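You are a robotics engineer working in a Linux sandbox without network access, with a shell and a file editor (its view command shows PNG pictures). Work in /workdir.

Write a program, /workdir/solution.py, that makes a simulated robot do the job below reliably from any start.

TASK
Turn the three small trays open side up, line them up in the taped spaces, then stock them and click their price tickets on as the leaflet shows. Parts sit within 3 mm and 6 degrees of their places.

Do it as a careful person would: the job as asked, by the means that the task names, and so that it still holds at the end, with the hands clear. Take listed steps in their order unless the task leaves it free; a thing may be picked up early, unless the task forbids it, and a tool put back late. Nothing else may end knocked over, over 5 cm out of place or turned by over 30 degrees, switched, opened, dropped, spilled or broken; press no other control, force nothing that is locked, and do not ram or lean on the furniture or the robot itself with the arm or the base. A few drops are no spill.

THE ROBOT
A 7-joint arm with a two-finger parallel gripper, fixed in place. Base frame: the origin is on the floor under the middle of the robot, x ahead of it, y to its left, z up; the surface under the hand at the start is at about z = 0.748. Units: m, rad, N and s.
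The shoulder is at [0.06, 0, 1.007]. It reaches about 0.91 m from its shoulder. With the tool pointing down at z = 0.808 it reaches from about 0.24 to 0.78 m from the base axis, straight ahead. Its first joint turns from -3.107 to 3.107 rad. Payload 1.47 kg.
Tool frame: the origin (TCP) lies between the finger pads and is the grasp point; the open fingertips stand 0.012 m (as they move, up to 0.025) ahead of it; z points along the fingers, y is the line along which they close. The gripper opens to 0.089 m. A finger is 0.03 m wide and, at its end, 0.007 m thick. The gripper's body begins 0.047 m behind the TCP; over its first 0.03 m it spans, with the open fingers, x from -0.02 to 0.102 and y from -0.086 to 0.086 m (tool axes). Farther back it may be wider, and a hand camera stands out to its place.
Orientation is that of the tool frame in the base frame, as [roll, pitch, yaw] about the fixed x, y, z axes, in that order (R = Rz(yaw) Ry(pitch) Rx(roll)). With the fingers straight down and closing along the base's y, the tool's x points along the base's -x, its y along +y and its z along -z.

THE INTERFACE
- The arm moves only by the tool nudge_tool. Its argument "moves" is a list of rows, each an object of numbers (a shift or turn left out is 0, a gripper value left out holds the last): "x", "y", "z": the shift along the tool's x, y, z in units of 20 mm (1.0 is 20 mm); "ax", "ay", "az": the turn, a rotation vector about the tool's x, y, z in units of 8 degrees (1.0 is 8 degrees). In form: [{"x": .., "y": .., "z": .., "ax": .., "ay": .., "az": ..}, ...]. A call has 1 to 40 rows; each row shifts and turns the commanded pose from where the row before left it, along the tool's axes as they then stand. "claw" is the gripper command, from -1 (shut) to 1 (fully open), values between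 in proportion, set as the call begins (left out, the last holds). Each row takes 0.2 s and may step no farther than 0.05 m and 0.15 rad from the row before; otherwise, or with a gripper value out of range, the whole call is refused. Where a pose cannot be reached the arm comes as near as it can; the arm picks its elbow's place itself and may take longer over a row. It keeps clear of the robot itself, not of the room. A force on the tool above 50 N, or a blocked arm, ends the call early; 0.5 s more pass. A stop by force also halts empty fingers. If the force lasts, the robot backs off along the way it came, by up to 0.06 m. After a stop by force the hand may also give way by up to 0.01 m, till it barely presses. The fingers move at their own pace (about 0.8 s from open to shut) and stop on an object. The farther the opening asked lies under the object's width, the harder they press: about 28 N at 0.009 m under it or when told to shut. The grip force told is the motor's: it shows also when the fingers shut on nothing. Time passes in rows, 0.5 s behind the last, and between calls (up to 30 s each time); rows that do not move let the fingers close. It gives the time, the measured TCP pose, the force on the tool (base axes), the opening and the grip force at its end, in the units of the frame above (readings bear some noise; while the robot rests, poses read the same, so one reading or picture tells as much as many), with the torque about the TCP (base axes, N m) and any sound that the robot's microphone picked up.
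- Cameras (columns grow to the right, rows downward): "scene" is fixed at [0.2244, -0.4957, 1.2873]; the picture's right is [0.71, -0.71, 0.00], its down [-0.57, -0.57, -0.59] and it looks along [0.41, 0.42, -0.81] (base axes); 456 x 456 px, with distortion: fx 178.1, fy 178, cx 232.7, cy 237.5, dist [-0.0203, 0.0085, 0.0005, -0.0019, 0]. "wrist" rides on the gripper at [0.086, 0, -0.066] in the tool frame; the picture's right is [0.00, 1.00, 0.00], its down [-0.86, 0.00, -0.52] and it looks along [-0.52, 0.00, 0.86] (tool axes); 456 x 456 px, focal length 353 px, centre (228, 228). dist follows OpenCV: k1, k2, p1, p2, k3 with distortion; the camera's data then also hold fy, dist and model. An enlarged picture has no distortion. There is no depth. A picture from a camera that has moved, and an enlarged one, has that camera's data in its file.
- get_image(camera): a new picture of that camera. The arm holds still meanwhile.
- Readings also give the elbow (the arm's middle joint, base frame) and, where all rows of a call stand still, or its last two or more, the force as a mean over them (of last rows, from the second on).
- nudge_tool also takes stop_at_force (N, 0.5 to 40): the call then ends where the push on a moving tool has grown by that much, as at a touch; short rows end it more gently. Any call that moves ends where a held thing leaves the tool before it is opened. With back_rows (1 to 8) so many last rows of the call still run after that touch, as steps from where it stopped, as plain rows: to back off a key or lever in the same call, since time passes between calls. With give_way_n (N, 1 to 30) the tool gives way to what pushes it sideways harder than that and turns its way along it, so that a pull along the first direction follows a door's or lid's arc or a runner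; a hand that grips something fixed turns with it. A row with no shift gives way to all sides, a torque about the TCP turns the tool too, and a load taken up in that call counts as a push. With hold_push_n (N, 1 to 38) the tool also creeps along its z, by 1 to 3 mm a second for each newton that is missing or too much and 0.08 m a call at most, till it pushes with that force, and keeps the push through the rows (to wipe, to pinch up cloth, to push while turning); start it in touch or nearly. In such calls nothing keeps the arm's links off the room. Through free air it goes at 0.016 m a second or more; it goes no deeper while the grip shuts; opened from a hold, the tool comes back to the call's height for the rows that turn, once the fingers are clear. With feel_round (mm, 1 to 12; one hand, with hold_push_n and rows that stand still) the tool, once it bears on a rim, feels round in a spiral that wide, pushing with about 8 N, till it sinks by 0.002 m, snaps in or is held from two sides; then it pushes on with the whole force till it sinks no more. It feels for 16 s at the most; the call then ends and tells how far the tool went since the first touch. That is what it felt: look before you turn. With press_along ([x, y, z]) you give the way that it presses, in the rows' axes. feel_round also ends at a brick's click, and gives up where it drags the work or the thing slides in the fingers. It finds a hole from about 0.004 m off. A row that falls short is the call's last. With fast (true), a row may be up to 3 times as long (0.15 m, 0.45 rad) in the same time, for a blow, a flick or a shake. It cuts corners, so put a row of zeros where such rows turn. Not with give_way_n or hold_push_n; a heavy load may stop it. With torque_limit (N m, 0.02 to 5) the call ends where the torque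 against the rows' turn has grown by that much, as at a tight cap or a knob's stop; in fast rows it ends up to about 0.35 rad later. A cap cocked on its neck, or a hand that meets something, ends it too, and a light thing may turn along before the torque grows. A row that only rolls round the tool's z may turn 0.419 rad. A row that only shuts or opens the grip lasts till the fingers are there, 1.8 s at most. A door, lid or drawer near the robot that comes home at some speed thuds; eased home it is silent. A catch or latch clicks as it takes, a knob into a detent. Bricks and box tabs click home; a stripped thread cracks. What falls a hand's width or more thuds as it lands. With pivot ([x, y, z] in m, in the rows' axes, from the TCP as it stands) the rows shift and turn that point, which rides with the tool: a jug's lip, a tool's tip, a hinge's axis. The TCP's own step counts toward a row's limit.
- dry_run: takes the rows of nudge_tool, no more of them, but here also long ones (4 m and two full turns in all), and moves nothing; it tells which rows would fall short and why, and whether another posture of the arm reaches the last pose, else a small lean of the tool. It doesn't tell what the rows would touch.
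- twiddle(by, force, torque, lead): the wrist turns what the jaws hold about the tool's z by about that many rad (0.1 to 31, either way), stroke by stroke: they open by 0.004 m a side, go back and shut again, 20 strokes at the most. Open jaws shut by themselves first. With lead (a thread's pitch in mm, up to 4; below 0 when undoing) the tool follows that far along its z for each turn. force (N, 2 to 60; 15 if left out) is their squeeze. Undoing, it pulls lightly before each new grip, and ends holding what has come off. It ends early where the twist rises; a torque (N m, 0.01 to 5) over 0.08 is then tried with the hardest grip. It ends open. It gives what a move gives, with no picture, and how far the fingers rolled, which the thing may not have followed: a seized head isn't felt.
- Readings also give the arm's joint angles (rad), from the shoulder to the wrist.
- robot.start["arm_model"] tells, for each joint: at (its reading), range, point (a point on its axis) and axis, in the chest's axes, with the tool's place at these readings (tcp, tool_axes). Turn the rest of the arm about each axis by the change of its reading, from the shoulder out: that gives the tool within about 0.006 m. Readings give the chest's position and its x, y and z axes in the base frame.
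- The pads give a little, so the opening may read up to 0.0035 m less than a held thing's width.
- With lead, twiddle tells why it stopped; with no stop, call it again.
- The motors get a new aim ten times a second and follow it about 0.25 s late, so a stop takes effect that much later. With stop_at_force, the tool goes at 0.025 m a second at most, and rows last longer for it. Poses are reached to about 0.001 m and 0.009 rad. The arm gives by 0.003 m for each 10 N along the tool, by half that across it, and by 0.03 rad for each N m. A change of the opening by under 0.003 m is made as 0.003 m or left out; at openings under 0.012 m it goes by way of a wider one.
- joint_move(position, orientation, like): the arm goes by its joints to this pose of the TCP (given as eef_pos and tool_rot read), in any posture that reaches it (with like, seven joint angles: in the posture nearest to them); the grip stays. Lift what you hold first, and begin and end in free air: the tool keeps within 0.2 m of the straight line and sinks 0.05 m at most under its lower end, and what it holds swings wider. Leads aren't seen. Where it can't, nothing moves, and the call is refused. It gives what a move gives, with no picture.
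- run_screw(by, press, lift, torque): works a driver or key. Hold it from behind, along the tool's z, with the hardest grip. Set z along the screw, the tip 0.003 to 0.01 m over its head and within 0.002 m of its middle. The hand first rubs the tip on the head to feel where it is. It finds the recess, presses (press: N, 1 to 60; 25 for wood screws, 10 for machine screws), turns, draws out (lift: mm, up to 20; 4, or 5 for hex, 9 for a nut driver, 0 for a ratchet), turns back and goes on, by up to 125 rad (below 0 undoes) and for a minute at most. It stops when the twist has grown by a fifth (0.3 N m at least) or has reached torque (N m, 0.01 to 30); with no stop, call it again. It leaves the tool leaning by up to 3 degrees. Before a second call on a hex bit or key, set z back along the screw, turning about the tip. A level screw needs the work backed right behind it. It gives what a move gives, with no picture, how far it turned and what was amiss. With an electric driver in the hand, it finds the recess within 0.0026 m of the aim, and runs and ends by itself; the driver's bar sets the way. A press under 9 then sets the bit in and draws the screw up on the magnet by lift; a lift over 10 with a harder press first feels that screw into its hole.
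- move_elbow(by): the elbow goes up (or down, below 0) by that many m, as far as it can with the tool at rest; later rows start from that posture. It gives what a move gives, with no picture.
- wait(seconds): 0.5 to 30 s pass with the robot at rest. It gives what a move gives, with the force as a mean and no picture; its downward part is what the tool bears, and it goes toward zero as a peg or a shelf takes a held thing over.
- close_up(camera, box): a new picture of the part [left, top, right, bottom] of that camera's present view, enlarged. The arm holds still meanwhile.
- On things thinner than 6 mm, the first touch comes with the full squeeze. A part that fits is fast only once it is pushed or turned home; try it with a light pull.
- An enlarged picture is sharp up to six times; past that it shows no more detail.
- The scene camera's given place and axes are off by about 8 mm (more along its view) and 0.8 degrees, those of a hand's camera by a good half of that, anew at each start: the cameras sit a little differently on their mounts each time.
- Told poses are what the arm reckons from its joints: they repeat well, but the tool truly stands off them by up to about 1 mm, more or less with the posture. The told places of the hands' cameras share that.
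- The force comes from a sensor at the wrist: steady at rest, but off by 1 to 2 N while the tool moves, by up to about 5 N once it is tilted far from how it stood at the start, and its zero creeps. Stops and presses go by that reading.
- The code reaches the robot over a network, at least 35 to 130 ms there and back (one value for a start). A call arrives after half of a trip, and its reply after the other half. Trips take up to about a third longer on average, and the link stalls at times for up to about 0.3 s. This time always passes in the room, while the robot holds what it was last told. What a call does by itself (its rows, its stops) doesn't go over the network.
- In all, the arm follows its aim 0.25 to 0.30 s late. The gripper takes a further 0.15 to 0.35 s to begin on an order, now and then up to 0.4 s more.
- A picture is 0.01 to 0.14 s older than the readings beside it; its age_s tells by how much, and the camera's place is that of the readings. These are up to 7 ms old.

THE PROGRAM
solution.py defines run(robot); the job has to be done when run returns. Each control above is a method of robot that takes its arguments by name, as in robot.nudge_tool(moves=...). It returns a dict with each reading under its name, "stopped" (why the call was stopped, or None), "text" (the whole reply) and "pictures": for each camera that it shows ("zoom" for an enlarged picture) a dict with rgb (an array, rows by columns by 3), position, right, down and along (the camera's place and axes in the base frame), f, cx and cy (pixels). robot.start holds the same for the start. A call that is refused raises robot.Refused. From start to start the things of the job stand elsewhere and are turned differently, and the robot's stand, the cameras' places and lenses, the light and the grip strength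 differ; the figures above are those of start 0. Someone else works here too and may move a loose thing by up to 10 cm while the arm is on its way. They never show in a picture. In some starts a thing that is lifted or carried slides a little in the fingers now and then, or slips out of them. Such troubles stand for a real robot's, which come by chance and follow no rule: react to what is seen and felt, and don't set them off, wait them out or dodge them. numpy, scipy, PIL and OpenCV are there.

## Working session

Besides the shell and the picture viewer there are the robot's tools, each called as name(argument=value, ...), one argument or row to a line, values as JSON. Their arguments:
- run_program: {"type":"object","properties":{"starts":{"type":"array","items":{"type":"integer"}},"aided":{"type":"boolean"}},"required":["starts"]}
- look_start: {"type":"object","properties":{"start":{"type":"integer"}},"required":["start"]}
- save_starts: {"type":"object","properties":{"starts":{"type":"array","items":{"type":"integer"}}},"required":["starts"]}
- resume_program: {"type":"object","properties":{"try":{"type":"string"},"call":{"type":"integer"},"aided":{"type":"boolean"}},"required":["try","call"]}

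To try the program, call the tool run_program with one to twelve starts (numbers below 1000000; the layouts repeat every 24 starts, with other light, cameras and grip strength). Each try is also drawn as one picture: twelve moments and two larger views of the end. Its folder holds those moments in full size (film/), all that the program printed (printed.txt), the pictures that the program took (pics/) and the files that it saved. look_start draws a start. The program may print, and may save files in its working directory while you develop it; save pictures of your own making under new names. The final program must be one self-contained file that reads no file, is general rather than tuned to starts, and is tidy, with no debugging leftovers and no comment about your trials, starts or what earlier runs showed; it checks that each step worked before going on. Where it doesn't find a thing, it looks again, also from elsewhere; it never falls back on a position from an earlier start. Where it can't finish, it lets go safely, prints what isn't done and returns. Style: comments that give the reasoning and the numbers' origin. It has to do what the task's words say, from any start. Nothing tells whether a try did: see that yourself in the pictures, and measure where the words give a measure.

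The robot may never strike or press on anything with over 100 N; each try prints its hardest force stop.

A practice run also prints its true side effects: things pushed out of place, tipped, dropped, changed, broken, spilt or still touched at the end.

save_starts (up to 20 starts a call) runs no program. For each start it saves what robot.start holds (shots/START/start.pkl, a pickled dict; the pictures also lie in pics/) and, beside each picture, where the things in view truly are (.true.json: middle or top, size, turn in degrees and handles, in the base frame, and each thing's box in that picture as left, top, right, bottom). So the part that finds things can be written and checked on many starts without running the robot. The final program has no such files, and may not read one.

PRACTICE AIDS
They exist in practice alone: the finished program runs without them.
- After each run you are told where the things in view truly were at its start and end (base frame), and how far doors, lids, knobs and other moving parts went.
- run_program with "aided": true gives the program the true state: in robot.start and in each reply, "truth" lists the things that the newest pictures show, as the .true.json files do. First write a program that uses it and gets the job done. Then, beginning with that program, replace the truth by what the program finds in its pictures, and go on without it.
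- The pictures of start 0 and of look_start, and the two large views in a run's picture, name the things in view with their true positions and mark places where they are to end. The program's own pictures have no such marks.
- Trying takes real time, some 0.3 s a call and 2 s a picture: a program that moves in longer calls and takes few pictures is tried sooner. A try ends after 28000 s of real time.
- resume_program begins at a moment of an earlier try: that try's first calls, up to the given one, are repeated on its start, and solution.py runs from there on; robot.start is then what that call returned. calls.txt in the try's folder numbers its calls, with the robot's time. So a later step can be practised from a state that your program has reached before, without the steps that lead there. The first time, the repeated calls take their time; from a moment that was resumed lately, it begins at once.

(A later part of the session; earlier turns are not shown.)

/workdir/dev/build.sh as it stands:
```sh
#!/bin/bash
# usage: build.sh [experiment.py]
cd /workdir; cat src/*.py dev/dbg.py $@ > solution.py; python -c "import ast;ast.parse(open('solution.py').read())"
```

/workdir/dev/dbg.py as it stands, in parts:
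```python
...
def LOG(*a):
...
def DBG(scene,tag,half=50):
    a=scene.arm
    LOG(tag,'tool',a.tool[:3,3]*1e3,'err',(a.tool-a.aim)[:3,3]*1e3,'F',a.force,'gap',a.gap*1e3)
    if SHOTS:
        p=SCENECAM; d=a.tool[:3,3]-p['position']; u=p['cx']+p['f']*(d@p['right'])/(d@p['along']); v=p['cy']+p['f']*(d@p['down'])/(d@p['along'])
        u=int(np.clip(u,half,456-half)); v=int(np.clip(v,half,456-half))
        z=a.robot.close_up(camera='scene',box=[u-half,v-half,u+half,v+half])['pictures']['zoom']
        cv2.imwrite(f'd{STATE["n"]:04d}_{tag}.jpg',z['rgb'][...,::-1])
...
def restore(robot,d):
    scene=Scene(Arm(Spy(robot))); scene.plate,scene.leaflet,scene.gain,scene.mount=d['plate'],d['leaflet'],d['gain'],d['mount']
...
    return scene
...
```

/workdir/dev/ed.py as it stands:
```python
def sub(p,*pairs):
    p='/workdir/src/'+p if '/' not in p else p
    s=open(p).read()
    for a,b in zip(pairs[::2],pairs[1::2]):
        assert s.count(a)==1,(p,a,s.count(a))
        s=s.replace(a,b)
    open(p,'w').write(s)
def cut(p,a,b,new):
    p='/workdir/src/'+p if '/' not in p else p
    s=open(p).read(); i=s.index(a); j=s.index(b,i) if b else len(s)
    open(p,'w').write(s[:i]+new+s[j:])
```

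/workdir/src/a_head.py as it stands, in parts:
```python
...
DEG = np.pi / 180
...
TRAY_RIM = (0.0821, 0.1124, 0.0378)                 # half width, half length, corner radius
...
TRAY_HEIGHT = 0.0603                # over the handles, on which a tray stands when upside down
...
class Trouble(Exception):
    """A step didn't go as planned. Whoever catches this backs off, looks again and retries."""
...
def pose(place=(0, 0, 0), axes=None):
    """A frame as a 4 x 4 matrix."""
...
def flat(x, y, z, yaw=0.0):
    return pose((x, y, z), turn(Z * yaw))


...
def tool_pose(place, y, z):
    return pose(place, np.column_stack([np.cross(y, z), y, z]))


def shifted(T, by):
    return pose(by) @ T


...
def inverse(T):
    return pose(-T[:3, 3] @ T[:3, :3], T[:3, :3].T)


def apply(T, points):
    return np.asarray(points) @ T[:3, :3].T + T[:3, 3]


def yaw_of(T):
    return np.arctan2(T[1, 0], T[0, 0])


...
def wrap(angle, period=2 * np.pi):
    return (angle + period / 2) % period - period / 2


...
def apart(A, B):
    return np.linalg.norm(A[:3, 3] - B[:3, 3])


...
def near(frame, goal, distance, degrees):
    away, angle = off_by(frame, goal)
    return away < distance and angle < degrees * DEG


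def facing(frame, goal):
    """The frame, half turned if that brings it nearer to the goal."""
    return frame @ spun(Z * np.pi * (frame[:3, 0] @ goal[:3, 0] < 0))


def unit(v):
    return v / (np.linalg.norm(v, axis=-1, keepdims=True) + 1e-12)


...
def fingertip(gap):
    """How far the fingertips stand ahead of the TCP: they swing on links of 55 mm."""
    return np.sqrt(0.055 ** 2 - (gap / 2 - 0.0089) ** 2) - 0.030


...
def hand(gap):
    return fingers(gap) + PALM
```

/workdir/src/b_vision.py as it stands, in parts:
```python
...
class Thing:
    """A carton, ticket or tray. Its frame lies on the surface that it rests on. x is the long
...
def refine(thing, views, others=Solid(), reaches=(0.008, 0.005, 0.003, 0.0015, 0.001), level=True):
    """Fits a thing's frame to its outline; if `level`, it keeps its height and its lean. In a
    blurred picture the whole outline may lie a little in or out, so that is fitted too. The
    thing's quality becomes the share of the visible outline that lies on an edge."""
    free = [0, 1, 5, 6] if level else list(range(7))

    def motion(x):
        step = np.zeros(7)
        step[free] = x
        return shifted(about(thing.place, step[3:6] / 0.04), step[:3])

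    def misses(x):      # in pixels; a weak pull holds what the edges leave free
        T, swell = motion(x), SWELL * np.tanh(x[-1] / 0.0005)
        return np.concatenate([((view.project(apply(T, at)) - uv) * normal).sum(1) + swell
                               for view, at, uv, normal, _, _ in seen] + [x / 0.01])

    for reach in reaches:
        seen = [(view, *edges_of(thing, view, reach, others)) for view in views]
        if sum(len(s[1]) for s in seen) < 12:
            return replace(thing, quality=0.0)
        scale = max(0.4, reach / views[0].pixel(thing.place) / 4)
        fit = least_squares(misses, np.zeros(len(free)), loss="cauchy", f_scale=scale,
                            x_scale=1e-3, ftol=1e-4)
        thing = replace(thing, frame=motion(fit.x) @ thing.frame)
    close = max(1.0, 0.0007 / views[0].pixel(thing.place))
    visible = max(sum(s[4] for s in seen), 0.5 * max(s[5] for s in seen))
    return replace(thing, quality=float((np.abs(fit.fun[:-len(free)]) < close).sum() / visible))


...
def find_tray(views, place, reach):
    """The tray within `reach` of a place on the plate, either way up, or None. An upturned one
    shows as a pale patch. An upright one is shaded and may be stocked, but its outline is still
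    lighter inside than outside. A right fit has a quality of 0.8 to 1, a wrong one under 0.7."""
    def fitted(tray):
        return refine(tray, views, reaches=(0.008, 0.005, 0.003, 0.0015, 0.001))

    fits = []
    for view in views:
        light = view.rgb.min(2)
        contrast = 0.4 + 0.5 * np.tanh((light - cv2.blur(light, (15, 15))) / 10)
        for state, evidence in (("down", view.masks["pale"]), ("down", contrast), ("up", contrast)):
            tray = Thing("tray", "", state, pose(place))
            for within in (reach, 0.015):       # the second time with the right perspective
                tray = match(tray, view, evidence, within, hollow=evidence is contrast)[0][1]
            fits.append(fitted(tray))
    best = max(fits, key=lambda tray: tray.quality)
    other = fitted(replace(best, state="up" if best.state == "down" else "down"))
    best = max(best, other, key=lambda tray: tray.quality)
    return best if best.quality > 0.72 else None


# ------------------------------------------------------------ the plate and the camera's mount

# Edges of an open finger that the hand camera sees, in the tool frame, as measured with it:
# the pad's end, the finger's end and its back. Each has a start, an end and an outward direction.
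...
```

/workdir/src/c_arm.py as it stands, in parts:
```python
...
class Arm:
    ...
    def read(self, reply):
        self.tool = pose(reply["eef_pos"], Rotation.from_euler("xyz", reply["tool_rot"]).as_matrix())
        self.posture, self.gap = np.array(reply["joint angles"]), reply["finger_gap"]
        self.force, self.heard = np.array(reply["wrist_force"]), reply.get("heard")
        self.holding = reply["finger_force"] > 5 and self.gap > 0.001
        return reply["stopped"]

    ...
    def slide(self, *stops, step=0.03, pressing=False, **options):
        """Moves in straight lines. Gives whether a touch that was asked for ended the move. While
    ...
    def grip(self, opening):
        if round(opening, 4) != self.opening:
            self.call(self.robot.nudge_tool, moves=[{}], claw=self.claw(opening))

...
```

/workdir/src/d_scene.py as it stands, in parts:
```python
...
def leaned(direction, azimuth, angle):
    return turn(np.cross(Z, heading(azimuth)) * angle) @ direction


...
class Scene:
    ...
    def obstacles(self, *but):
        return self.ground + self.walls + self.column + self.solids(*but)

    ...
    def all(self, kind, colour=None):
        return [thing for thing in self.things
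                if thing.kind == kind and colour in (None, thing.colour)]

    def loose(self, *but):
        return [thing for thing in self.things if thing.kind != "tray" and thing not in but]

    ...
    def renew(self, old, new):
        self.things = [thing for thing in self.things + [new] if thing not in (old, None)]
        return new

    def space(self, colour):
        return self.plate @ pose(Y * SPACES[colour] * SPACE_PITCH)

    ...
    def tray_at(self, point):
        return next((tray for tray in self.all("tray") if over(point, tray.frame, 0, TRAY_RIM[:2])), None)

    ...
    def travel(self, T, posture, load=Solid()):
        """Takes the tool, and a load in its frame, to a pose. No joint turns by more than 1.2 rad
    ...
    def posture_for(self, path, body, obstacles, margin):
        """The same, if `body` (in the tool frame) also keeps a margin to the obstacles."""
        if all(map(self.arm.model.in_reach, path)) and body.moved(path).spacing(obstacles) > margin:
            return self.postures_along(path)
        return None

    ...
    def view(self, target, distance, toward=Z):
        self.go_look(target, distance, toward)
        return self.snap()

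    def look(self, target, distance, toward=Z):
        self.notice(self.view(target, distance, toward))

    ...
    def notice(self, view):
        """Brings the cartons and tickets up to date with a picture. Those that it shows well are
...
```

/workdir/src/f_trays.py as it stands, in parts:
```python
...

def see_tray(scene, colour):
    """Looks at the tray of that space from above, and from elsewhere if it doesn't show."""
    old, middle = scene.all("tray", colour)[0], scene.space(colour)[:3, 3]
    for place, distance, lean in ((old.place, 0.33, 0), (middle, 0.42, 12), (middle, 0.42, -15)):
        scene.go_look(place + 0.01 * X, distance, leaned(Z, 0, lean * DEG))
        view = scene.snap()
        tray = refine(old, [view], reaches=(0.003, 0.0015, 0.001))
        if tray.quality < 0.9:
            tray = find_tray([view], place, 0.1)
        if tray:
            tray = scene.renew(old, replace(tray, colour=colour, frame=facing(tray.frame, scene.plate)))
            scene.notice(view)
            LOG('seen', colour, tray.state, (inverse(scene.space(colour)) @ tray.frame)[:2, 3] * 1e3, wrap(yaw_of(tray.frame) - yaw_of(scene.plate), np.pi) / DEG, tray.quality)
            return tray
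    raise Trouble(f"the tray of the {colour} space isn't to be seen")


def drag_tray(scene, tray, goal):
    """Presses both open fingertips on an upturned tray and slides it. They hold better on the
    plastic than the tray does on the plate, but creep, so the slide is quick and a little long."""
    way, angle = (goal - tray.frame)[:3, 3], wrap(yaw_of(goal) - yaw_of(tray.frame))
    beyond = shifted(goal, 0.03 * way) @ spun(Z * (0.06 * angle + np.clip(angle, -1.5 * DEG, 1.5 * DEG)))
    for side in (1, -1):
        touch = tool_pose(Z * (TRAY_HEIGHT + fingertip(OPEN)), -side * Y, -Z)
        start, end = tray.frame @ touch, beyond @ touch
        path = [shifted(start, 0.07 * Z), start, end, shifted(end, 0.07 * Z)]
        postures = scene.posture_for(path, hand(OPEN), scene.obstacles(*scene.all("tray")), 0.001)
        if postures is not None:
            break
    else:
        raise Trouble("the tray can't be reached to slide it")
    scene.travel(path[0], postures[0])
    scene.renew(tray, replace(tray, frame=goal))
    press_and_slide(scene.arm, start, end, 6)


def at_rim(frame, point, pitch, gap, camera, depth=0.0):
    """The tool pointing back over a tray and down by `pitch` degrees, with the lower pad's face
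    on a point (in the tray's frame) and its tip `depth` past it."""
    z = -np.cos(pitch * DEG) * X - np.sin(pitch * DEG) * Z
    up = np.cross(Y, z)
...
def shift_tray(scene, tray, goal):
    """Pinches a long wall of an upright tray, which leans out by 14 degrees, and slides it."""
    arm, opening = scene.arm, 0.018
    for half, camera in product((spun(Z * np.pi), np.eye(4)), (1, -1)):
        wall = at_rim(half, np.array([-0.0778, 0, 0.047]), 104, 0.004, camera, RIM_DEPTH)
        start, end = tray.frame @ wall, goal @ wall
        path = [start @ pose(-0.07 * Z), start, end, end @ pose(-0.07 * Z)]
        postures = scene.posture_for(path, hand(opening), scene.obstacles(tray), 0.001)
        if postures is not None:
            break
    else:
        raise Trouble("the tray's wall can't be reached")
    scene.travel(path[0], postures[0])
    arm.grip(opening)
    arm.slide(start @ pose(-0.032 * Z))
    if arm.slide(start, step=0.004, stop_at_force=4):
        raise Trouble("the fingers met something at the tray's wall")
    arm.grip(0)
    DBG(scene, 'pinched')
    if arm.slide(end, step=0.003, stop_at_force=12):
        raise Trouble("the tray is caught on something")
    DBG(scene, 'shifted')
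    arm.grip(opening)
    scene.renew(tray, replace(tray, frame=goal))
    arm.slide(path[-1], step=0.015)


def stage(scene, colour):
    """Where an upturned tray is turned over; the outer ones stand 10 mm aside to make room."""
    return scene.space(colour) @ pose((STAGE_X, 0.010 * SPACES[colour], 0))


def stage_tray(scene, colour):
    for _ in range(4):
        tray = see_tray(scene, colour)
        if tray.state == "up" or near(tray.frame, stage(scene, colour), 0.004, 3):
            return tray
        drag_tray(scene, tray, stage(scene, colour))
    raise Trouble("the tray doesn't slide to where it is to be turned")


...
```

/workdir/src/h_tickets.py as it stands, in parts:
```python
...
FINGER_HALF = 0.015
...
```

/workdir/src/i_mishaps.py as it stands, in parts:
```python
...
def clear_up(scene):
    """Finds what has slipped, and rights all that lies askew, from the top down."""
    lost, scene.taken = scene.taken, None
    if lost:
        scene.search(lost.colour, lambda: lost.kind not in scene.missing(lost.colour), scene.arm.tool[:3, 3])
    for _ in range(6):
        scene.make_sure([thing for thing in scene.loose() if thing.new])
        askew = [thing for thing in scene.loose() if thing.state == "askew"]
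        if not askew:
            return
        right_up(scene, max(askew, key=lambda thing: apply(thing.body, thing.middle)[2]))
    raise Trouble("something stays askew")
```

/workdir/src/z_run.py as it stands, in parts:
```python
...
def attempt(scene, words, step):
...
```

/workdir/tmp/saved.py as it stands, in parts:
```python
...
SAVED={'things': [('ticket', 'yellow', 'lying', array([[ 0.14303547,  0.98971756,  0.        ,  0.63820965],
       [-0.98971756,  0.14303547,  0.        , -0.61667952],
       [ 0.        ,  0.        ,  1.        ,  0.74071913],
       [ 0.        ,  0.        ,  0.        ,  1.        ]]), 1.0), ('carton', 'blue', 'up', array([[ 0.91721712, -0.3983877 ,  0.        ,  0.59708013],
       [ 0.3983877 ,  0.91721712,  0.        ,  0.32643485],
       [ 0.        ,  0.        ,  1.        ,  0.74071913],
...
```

```bash
cd /workdir; python - <<'E'
exec(open('dev/ed.py').read())
sub('b_vision.py',"T, swell = motion(x), SWELL * np.tanh(x[-1] / 0.0005)","T, swell = motion(x), 0.8 * np.tanh(x[-1] / 0.0005)",
"blurred picture the whole outline may lie a little in or out, so that is fitted too. The\n    thing's quality","blurred picture the whole outline may lie up to 0.8 px in or out, so that is fitted too. The\n    thing's quality",
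'''    best = max(best, other, key=lambda tray: tray.quality)
    return best if best.quality > 0.72 else None
''','''    best = max(best, other, key=lambda tray: tray.quality)
    if len(views) > 2 and best.quality < 0.8:       # it may lean on something
        fits = [refine(tray, views, reaches=(0.012, 0.008, 0.005, 0.003, 0.0015, 0.001), level=False)
                for tray in fits + [other]]
        best = max(best, *fits, key=lambda tray: tray.quality)
    return best if best.quality > 0.72 else None
''',"A right fit has a quality of 0.8 to 1, a wrong one under 0.7.","A right fit has a quality of about 0.9, a wrong one of 0.5.")
cut('f_trays.py','def see_tray','def drag_tray','''def see_tray(scene, colour):
    """Looks at the tray of that space from above. If it doesn't show well there, it is sought
    from three sides, and then looked at where it is."""
    tray = scene.all("tray", colour)[0]
    for distance in (0.38, 0.46):
        views = [scene.view(tray.place + 0.01 * X, 0.33)]
        found = refine(tray, views, reaches=(0.003, 0.0015, 0.001))
        if found.quality < 0.85:
            found = find_tray(views, tray.place, 0.1)
        if not found or found.quality < 0.8:
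            views += [scene.view(tray.place, distance, leaned(Z, side * DEG, 15 * DEG)) for side in (90, 200, 340)]
            found = find_tray(views, tray.place, 0.12)
        if found:
            moved = apart(found.frame, tray.frame)
            tray = scene.renew(tray, replace(found, colour=colour, frame=facing(found.frame, scene.plate)))
            LOG('seen', colour, tray.state, (inverse(scene.space(colour)) @ tray.frame)[:3, 3] * 1e3, wrap(yaw_of(tray.frame) - yaw_of(scene.plate), np.pi) / DEG, tray.quality, len(views), np.arccos(tray.frame[2, 2]) / DEG)
            if moved < 0.04:
                break
    if not found:
        raise Trouble(f"the tray of the {colour} space isn't to be seen")
    scene.notice(views[0])
    return tray


def hanging(scene, tray):
    """The end (1 or -1) of an upturned tray whose handle has dropped off the plate, or 0."""
    return next((end for end in (1, -1)
                 if apply(tray.frame, Y * end * TRAY_RIM[1])[2] < scene.plate[2, 3] - 0.006), 0)


def lift_handle(scene, tray, end):
    """Gets a dropped handle back on the plate. The fingertips press the tray's end against the
    plate's, and take it up by their friction; at the top it slides in."""
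    arm, gap = scene.arm, 0.040
    inward = -end * unit(tray.frame[:3, 1] * (1, 1, 0))
    wall = apply(tray.frame, (0, end * 0.1050, TRAY_HEIGHT - 0.024))      # halfway up
    for side in (1, -1):
        touch = tool_pose(wall - inward * FINGER_HALF + Z * fingertip(gap), side * np.cross(inward, Z), -Z)
        start = shifted(touch, -0.008 * inward)
        path = [shifted(start, 0.09 * Z), start, shifted(touch, 0.08 * inward + 0.02 * Z)]
        postures = scene.posture_for(path, hand(gap), scene.obstacles(*scene.all("tray")), 0.002)
        if postures is not None:
            break
    else:
        raise Trouble("the tray's end can't be reached")
    scene.travel(path[0], postures[0])
    arm.grip(gap)
    if arm.slide(start, step=0.005, stop_at_force=5):
        raise Trouble("the fingers met something beside the tray")
    caught = arm.slide(shifted(touch, 0.08 * inward), step=0.002, stop_at_force=4)
    DBG(scene, 'against')
    if caught:
        # The wall leans by 14 degrees; going up at 20 keeps the pressure on.
        top = shifted(arm.tool, 0.022 * Z + 0.009 * inward)
        arm.slide(shifted(arm.tool, 0.001 * inward), top, step=0.002, pressing=True)
        DBG(scene, 'up')
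        arm.slide(shifted(top, 0.03 * inward), step=0.003, stop_at_force=6)
        DBG(scene, 'in')
    scene.renew(tray, replace(tray, frame=flat(*(tray.place + (arm.tool - touch)[:3, 3])[:2], scene.plate[2, 3], yaw_of(tray.frame))))
    arm.slide(shifted(arm.tool, 0.07 * Z - 0.01 * inward))


''')
sub('f_trays.py','''    for _ in range(4):
        tray = see_tray(scene, colour)
        if tray.state == "up" or near(tray.frame, stage(scene, colour), 0.004, 3):
            return tray
        drag_tray(scene, tray, stage(scene, colour))
''','''    for _ in range(6):
        tray = see_tray(scene, colour)
        if tray.state == "up" or near(tray.frame, stage(scene, colour), 0.004, 3):
            return tray
        if hanging(scene, tray):
            lift_handle(scene, tray, hanging(scene, tray))
        else:
            drag_tray(scene, tray, stage(scene, colour))
''',
'''    """Pinches a long wall of an upright tray, which leans out by 14 degrees, and slides it."""
    arm, opening = scene.arm, 0.018
''','''    """Pinches a long wall of an upright tray, which leans out by 14 degrees, and slides it. An
    empty one that stands far off is lifted, as the studs or the plate's edge may be in its way."""
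    arm, opening = scene.arm, 0.018
    empty = not any(scene.tray_at(thing.place) is tray for thing in scene.loose())
    lift = 0.035 * Z * (empty and not near(tray.frame, goal, 0.025, 20))
''',
"path = [start @ pose(-0.07 * Z), start, end, end @ pose(-0.07 * Z)]","path = [start @ pose(-0.07 * Z), start, shifted(start, lift), shifted(end, lift), end, end @ pose(-0.07 * Z)]",
'''    if arm.slide(end, step=0.003, stop_at_force=12):
''','''    if not arm.holding:
        arm.grip(opening)
        raise Trouble("the fingers missed the tray's wall")
    if arm.slide(*path[2:5] if lift.any() else [end], step=0.003, stop_at_force=12):
''')
E
cat > dev/x22.py <<'E'
def run(robot):
    scene=restore(robot,SAVED); scene.renew(scene.all('tray','green')[0],Thing('tray','green','down',stage(scene,'green')))
    globals()['SHOTS']=True
    attempt(scene,'stage',partial(stage_tray,scene,'green'))
    scene.look(scene.plate[:3,3]-0.2*X,0.2)
E
python dev/saved.py runs/042_start4/n0043.pkl 51; dev/build.sh tmp/saved.py dev/x22.py
```

```text
resume 042_start4 51
```

resume_program(
  try="042_start4",
  call=51,
)

```text
start 4: the program ran to its end; ended at 150 s after 42 calls; force stops 0; side effects: none; picture: runs/046_start4/film.png
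truly, at the start (base frame, m): 
truly, at the end (base frame, m):
```

```bash
cd /workdir; ls; wc -l src/*; cat runs/046_start4/log.txt | head -100; ls runs/046_start4
```

```text
data
dev
old
pics
runs
shots
solution.py
src
src_v1
start0
tmp
   246 src/a_head.py
   574 src/b_vision.py
   171 src/c_arm.py
   407 src/d_scene.py
   230 src/e_plan.py
   229 src/f_trays.py
    95 src/g_cartons.py
   154 src/h_tickets.py
   143 src/i_mishaps.py
    40 src/z_run.py
  2289 total
[51 t0 cpu0] STEP stage
[61 t91 cpu13] seen green down [-63.7  95.2  -7.6] -2.94 0.99 4 3.56
[63 t105 cpu14] seen green down [-63.5  95.   -7.6] -2.95 1.0 1 3.56
[69 t118 cpu14] against tool [342.9 548.9 802.9] err [0. 0. 0.] F [-0.1  0.6  1. ] gap 40.1
[71 t122 cpu14] up tool [342.9 538.6 823.2] err [ 0.5 -1.3 -1.7] F [-0.2 -0.5 -0.1] gap 40.1
[73 t124 cpu14] in tool [341.8 509.5 823.4] err [ 0.9 -0.5 -1.5] F [-0.2  0.1  0.8] gap 40.1
[80 t132 cpu14] seen green down [-62.2  58.1   0. ] -2.93 1.0 1 0.0
[84 t138 cpu14] pressed 2.88 [ 0.3  0.9 -0.2] [ 0.  -0.6  3.6]
[85 t139 cpu14] pressed 4.68 [ 0.3  0.8 -0.4] [-0.9 -1.6  6.7]
[86 t141 cpu14] dragged [-0.4  2.7 -0.8] [-2.2  1.7  6.7]
[89 t144 cpu14] seen green down [-30.1  11.3   0. ] 1.55 0.95 1 0.0
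calls.txt
d0070_against.jpg
d0072_up.jpg
d0074_in.jpg
film
film.png
log.txt
n0063.jpg
n0063.pkl
n0080.jpg
n0080.pkl
n0089.jpg
n0089.pkl
n0093.jpg
n0093.pkl
pics
printed.txt
solution.py
```

```bash
cd /workdir; cat src/a_head.py; cat dev/x22.py; cat dev/dbg.py
```

```text
"""Sets up the tray display: turns three trays over into their taped spaces, stocks them with
cartons and clicks the price tickets on.

Every step looks with the hand camera, acts, and looks again; it is repeated until the picture
shows it done. Units are m, rad and N, in the robot's base frame unless a comment says otherwise.
"""
from dataclasses import dataclass, replace
from functools import cached_property, lru_cache, partial
from itertools import product

import cv2
import numpy as np
from scipy.ndimage import gaussian_filter1d
from scipy.optimize import least_squares
from scipy.spatial.transform import Rotation

DEG = np.pi / 180
X, Y, Z = np.eye(3)

# The plate. Sizes were measured with the hand camera, the places of the parts on the leaflet's
# "from above" panel. The plate's frame lies on its top, in the middle of the middle space, with x
# away from the shopper (the robot) and y to the left.
PLATE_TOP = 0.756                   # first guess only: the height is measured with the tape
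PLATE_THICK = 0.016
PLATE_HALF = (0.130, 0.440)
PLATE_MIDDLE = -0.014
TAPE_HALF = (0.086, 0.114)          # to the middle of the 5 mm tape
SPACE_PITCH = 0.238
STUD_X = -0.1243
STUD_HEIGHT = 0.008
BENCH_X, BENCH_Y = (-0.190, 0.50), 0.600            # its left end stands against a wall
SPACES = {"green": 1, "yellow": 0, "blue": -1}      # from left to right, as on the leaflet
CARTON_PITCH = 0.058
NUMBER = {"carton": 3, "ticket": 1}                 # of each colour

# The parts and the leaflet, measured with the hand camera.
CARTON = {"green": (0.090, 0.042, 0.040), "yellow": (0.095, 0.040, 0.055),
          "blue": (0.100, 0.040, 0.046)}
TRAY_RIM = (0.0821, 0.1124, 0.0378)                 # half width, half length, corner radius
TRAY_BASE = (0.0717, 0.1014, 0.0275)
TRAY_FILLET = 0.0117
TRAY_HEIGHT = 0.0603                # over the handles, on which a tray stands when upside down
HANDLE = 0.014                      # they rise so far above the rim
TRAY_FLOOR = 0.003
TICKET_LENGTH, TICKET_HEIGHT, CARD = 0.070, 0.049, 0.004
FOOT_WIDTH, FOOT_HEIGHT = 0.020, 0.009
# A lying ticket rests on the edge of its foot and the top of its card.
LYING = np.arctan2((FOOT_WIDTH - CARD) / 2, TICKET_HEIGHT - FOOT_HEIGHT)
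LEAFLET_HALF, LEAFLET_LENGTH, LEAFLET_LEAN = 0.210, 0.300, 28 * DEG

# The hand camera in the tool frame, and how far it looks back from the tool's z.
CAMERA = np.array([0.086, 0.0, -0.066])
CAMERA_TILT = np.arctan2(0.517, 0.856)
OPEN = 0.0887


class Trouble(Exception):
    """A step didn't go as planned. Whoever catches this backs off, looks again and retries."""


# ---------------------------------------------------------------------------------- geometry

def turn(vector):
    return cv2.Rodrigues(np.asarray(vector, float))[0]


def pose(place=(0, 0, 0), axes=None):
    """A frame as a 4 x 4 matrix."""
    T = np.eye(4)
    T[:3, 3] = place
    if axes is not None:
        T[:3, :3] = axes
    return T


def flat(x, y, z, yaw=0.0):
    return pose((x, y, z), turn(Z * yaw))


def spun(vector):
    return pose(axes=turn(vector))


def tool_pose(place, y, z):
    return pose(place, np.column_stack([np.cross(y, z), y, z]))


def shifted(T, by):
    return pose(by) @ T


def about(point, vector):
    """A turn about a point."""
    return pose(point) @ spun(vector) @ pose(-point)


def inverse(T):
    return pose(-T[:3, 3] @ T[:3, :3], T[:3, :3].T)


def apply(T, points):
    return np.asarray(points) @ T[:3, :3].T + T[:3, 3]


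def yaw_of(T):
    return np.arctan2(T[1, 0], T[0, 0])


def heading(yaw):
    return np.array([np.cos(yaw), np.sin(yaw), 0.0])


def wrap(angle, period=2 * np.pi):
    return (angle + period / 2) % period - period / 2


def twist(A, B):
    """The turn from A to B as a rotation vector in A's axes."""
    return Rotation.from_matrix(A[:3, :3].T @ B[:3, :3]).as_rotvec()


def apart(A, B):
    return np.linalg.norm(A[:3, 3] - B[:3, 3])


def between(A, B, count):
    """So many evenly spaced poses from A to B, both included."""
    way, spin = (B - A)[:3, 3], twist(A, B)
    return np.array([pose(A[:3, 3] + part * way, A[:3, :3] @ turn(part * spin))
                     for part in np.linspace(0, 1, count)])


def off_by(frame, goal):
    """The distance on the level and the angle between two frames; a half turn makes no difference."""
    return np.linalg.norm((frame - goal)[:2, 3]), abs(wrap(yaw_of(frame) - yaw_of(goal), np.pi))


def near(frame, goal, distance, degrees):
    away, angle = off_by(frame, goal)
    return away < distance and angle < degrees * DEG


def facing(frame, goal):
    """The frame, half turned if that brings it nearer to the goal."""
    return frame @ spun(Z * np.pi * (frame[:3, 0] @ goal[:3, 0] < 0))


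def unit(v):
    return v / (np.linalg.norm(v, axis=-1, keepdims=True) + 1e-12)


class Solid:
    """A set of boxes: their frames and half sizes."""
    SIGNS = np.array(list(product((-1, 1), repeat=3)))

    def __init__(self, frames=(), halves=()):
        self.frames, self.halves = np.reshape(frames, (-1, 4, 4)), np.reshape(halves, (-1, 3))

    @staticmethod
    def of(*spans):
        """From pairs of opposite corners."""
        low, high = np.array(spans, float).transpose(1, 0, 2)
        return Solid([pose(middle) for middle in (low + high) / 2], np.abs(high - low) / 2)

    def __add__(self, other):
        return Solid(np.vstack([self.frames, other.frames]), np.vstack([self.halves, other.halves]))

    def moved(self, poses):
        """A copy at a pose, or one at each of several."""
        poses = np.reshape(poses, (-1, 1, 4, 4))
        return Solid(poses @ self.frames, np.tile(self.halves, (len(poses), 1)))

    def corners(self):
        return [apply(T, self.SIGNS * half) for T, half in zip(self.frames, self.halves)]

    def local(self, points):
        """The points in each box's frame."""
        return (points - self.frames[:, None, :3, 3]) @ self.frames[:, :3, :3]

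    def entry(self, eye, points):
        """For each box and point: after what part of the way from the eye to the point that line
        enters the box. It is infinite where the line misses."""
        start = self.local(eye[None])
        way = (self.local(points) - start + 1e-12).transpose(2, 0, 1).copy()
        middle, half = -start.transpose(2, 0, 1) / way, np.abs(self.halves.T[..., None] / way)
        enter, leave = (middle - half).max(0), (middle + half).min(0)
        return np.where((enter < leave) & (leave > 0), enter, np.inf)

    def hides(self, eye, points):
        return (self.entry(eye, points) < 1).any(0)

    def spacing(self, other, limit=0.03):
        """The least gap between the two (below zero where they overlap), up to `limit`. For each
        pair of boxes it is the widest gap along any of their 15 separating axes."""
        outside = np.abs(other.local(self.frames[:, :3, 3])) - other.halves[:, None]
        near = np.linalg.norm(np.maximum(outside, 0), axis=2) - np.linalg.norm(self.halves, axis=1)
        j, i = np.nonzero(near < limit)
        if not len(i):
            return limit
        back = self.frames[i, :3, :3].transpose(0, 2, 1)
        R, t = back @ other.frames[j, :3, :3], back @ (other.frames[j] - self.frames[i])[:, :3, 3:]
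        a, b, size = self.halves[i][:, :, None], other.halves[j][:, None], np.abs(R)
        u, v = [1, 2, 0], [2, 0, 1]
        edges = (np.abs(t[:, v] * R[:, u] - t[:, u] * R[:, v]) - a[:, u] * size[:, v]
                 - a[:, v] * size[:, u] - b[..., u] * size[..., v] - b[..., v] * size[..., u])
        edges = np.where(size < 0.999, edges / np.sqrt(np.maximum(1 - R ** 2, 1e-3)), -1)
        mine = np.abs(t) - a - (size * b).sum(2, keepdims=True)
        theirs = np.abs((t * R).sum(1)) - b[:, 0] - (size * a).sum(1)
        gaps = np.max([edges.max((1, 2)), mine.max((1, 2)), theirs.max(1)], axis=0)
        return min(limit, gaps.min())


def fingertip(gap):
    """How far the fingertips stand ahead of the TCP: they swing on links of 55 mm."""
    return np.sqrt(0.055 ** 2 - (gap / 2 - 0.0089) ** 2) - 0.030


@lru_cache(maxsize=None)
def fingers(gap):
    """Both fingers in the tool frame: pad, the rib on its back (felt out on an edge), link and
    knuckle."""
    y, z = gap / 2, fingertip(gap)
    knuckle = 0.057 + 0.33 * gap
    parts = [(0.015, y, y + 0.007, z, z - 0.036), (0.007, y, y + 0.0145, z - 0.008, z - 0.040),
             (0.011, y + 0.004, y + 0.022, z - 0.039, z - 0.048),
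             (0.015, y + 0.004, y + 0.034, z - 0.048, z - 0.062),
             (0.015, 0.020, knuckle, z - 0.062, -0.095)]
    return Solid.of(*[((-x, side * y0, z0), (x, side * y1, z1))
                      for side in (-1, 1) for x, y0, y1, z0, z1 in parts])


# The gripper's nose and body, the plug on its back, the camera and its stalk.
PALM = Solid.of(((-0.020, -0.035, -0.047), (0.020, 0.035, -0.077)),
                ((-0.038, -0.052, -0.077), (0.038, 0.052, -0.150)),
                ((-0.043, -0.043, -0.150), (0.043, 0.043, -0.270)),
                ((-0.062, -0.022, -0.080), (-0.038, 0.022, -0.135)),
                ((0.070, -0.016, -0.054), (0.104, 0.016, -0.070)),
                ((0.070, -0.016, -0.070), (0.114, 0.016, -0.098)),
                ((0.038, -0.008, -0.080), (0.090, 0.008, -0.140)))


@lru_cache(maxsize=None)
def hand(gap):
    return fingers(gap) + PALM


def run(robot):
    scene=restore(robot,SAVED); scene.renew(scene.all('tray','green')[0],Thing('tray','green','down',stage(scene,'green')))
    globals()['SHOTS']=True
    attempt(scene,'stage',partial(stage_tray,scene,'green'))
    scene.look(scene.plate[:3,3]-0.2*X,0.2)
# development only
import pickle, time, sys, traceback
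np.set_printoptions(precision=1, suppress=True, linewidth=200)
T0=time.process_time()
STATE={}
LOGF=open('log.txt','w')
_print=print
def print(*a,**k):
    _print(*a,**k)
    if 'file' not in k: LOG('PRINT',*a)
def LOG(*a):
    print(f'[{STATE.get("n",0)} t{STATE.get("t",0):.0f} cpu{time.process_time()-T0:.0f}]',*[round(float(x),2) if isinstance(x,(float,np.floating)) else x for x in a],flush=True,file=LOGF)
SHOTS=False
def DBG(scene,tag,half=50):
    a=scene.arm
    LOG(tag,'tool',a.tool[:3,3]*1e3,'err',(a.tool-a.aim)[:3,3]*1e3,'F',a.force,'gap',a.gap*1e3)
    if SHOTS:
        p=SCENECAM; d=a.tool[:3,3]-p['position']; u=p['cx']+p['f']*(d@p['right'])/(d@p['along']); v=p['cy']+p['f']*(d@p['down'])/(d@p['along'])
        u=int(np.clip(u,half,456-half)); v=int(np.clip(v,half,456-half))
        z=a.robot.close_up(camera='scene',box=[u-half,v-half,u+half,v+half])['pictures']['zoom']
        cv2.imwrite(f'd{STATE["n"]:04d}_{tag}.jpg',z['rgb'][...,::-1])
SCENECAM={}
class Spy:
    def __init__(s,r):
        s.r=r; s.start=r.start; s.Refused=r.Refused
        if 'scene' in r.start.get('pictures',{}): SCENECAM.update({k:np.array(v) for k,v in r.start['pictures']['scene'].items() if k in ('position','right','down','along','f','cx','cy')})
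    def __getattr__(s,name):
        f=getattr(s.r,name)
        def g(**k):
            STATE['n']=STATE.get('n',0)+1
            r=f(**k); STATE['t']=r.get('time_s',STATE.get('t',0))
            if r.get('stopped') and 'as much as was asked' not in r['stopped']: LOG('STOPPED',name,r['stopped'][:160])
            snd=[k for k in r if 'sound' in k or 'heard' in k]
            if snd: LOG('SOUND',[r[k] for k in snd])
            return r
        return g
def overlay(v,things,k=2):
    im=cv2.resize(np.clip(v.rgb*(0.6+0.4*v.clear[...,None]),0,255).astype('u1'),None,fx=k,fy=k,interpolation=cv2.INTER_CUBIC)
    for t in things:
        u=v.project(t.place)
        if (t.place-v.eye)@v.frame[:3,2]<0.05 or np.abs(u-228).max()>330: continue
        for w in v.project(t.outline(v)[0])*k: cv2.circle(im,(int(w[0]),int(w[1])),1,(255,0,0),-1)
        u=u*k; cv2.putText(im,f'{t.kind[:2]}{t.state[0]}{t.quality:.2f}',(int(u[0])-25,int(u[1])),0,.5,(255,0,255),2)
        if t.state=='lying': cv2.line(im,tuple(map(int,u)),tuple(map(int,v.project(t.place+0.03*t.frame[:3,0])*k)),(0,0,0),2)
    return im
_notice=Scene.notice
def notice(self,view):
    before=pickle.dumps([(t.kind,t.colour,t.state,t.frame,t.quality) for t in self.things])
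    _notice(self,view)
    cv2.imwrite(f'n{STATE["n"]:04d}.jpg',overlay(view,self.things)[...,::-1],[cv2.IMWRITE_JPEG_QUALITY,80])
    pickle.dump(dict(before=before,things=pack(self.things),plate=self.plate,leaflet=self.leaflet,gain=self.gain,mount=self.mount,tool=self.arm.tool,gap=self.arm.gap,q=self.arm.posture),open(f'n{STATE["n"]:04d}.pkl','wb'))
Scene.notice=notice
def restore(robot,d):
    scene=Scene(Arm(Spy(robot))); scene.plate,scene.leaflet,scene.gain,scene.mount=d['plate'],d['leaflet'],d['gain'],d['mount']
    scene.surveyed=True; scene.furnish(scene.plate); scene.things=[Thing(*t) for t in d['things']]
    return scene
def SHOW(scene,view,things,tag):
    if isinstance(view,list):
        ims=[]
        for v in view:
            u,w=np.clip(v.project(apply(things[0].body,things[0].middle)),100,356).astype(int)*2; ims.append(overlay(v,things)[w-200:w+200,u-200:u+200])
        im=np.hstack(ims)
    else: im=overlay(view,things)
    cv2.imwrite(f's{STATE["n"]:04d}_{tag}.jpg',im[...,::-1],[cv2.IMWRITE_JPEG_QUALITY,85])
def KEEP(scene,views,colour,place,guess):
    if len(views)>3:
        pickle.dump(dict(views=[dict(rgb=np.uint8(np.clip(v.rgb/scene.gain+.5,0,255)),position=v.told[:3,3],right=v.told[:3,0],down=v.told[:3,1],along=v.told[:3,2],f=v.focal,cx=v.centre[0],cy=v.centre[1],screen=(v.screen.frames,v.screen.halves)) for v in views],colour=colour,place=place,guess=guess and pack([guess])[0],
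         things=pack(scene.things),plate=scene.plate,leaflet=scene.leaflet,gain=scene.gain,mount=scene.mount,tool=scene.arm.tool,q=scene.arm.posture),open(f'e{STATE["n"]:04d}.pkl','wb'))
def pack(T): return [(t.kind,t.colour,t.state,t.frame,t.quality,t.new) for t in T]
_run=run
def run(robot): _run(Spy(robot))
def go_on(robot,d,first,clicked=()):
    scene=restore(robot,d); scene.clicked=set(clicked); left=steps(scene)
    while not left[0][0].startswith(first): left.pop(0)
    while left and attempt(scene,*left[0]): left.pop(0)
    print('LEFT',[w for w,_ in left])
```

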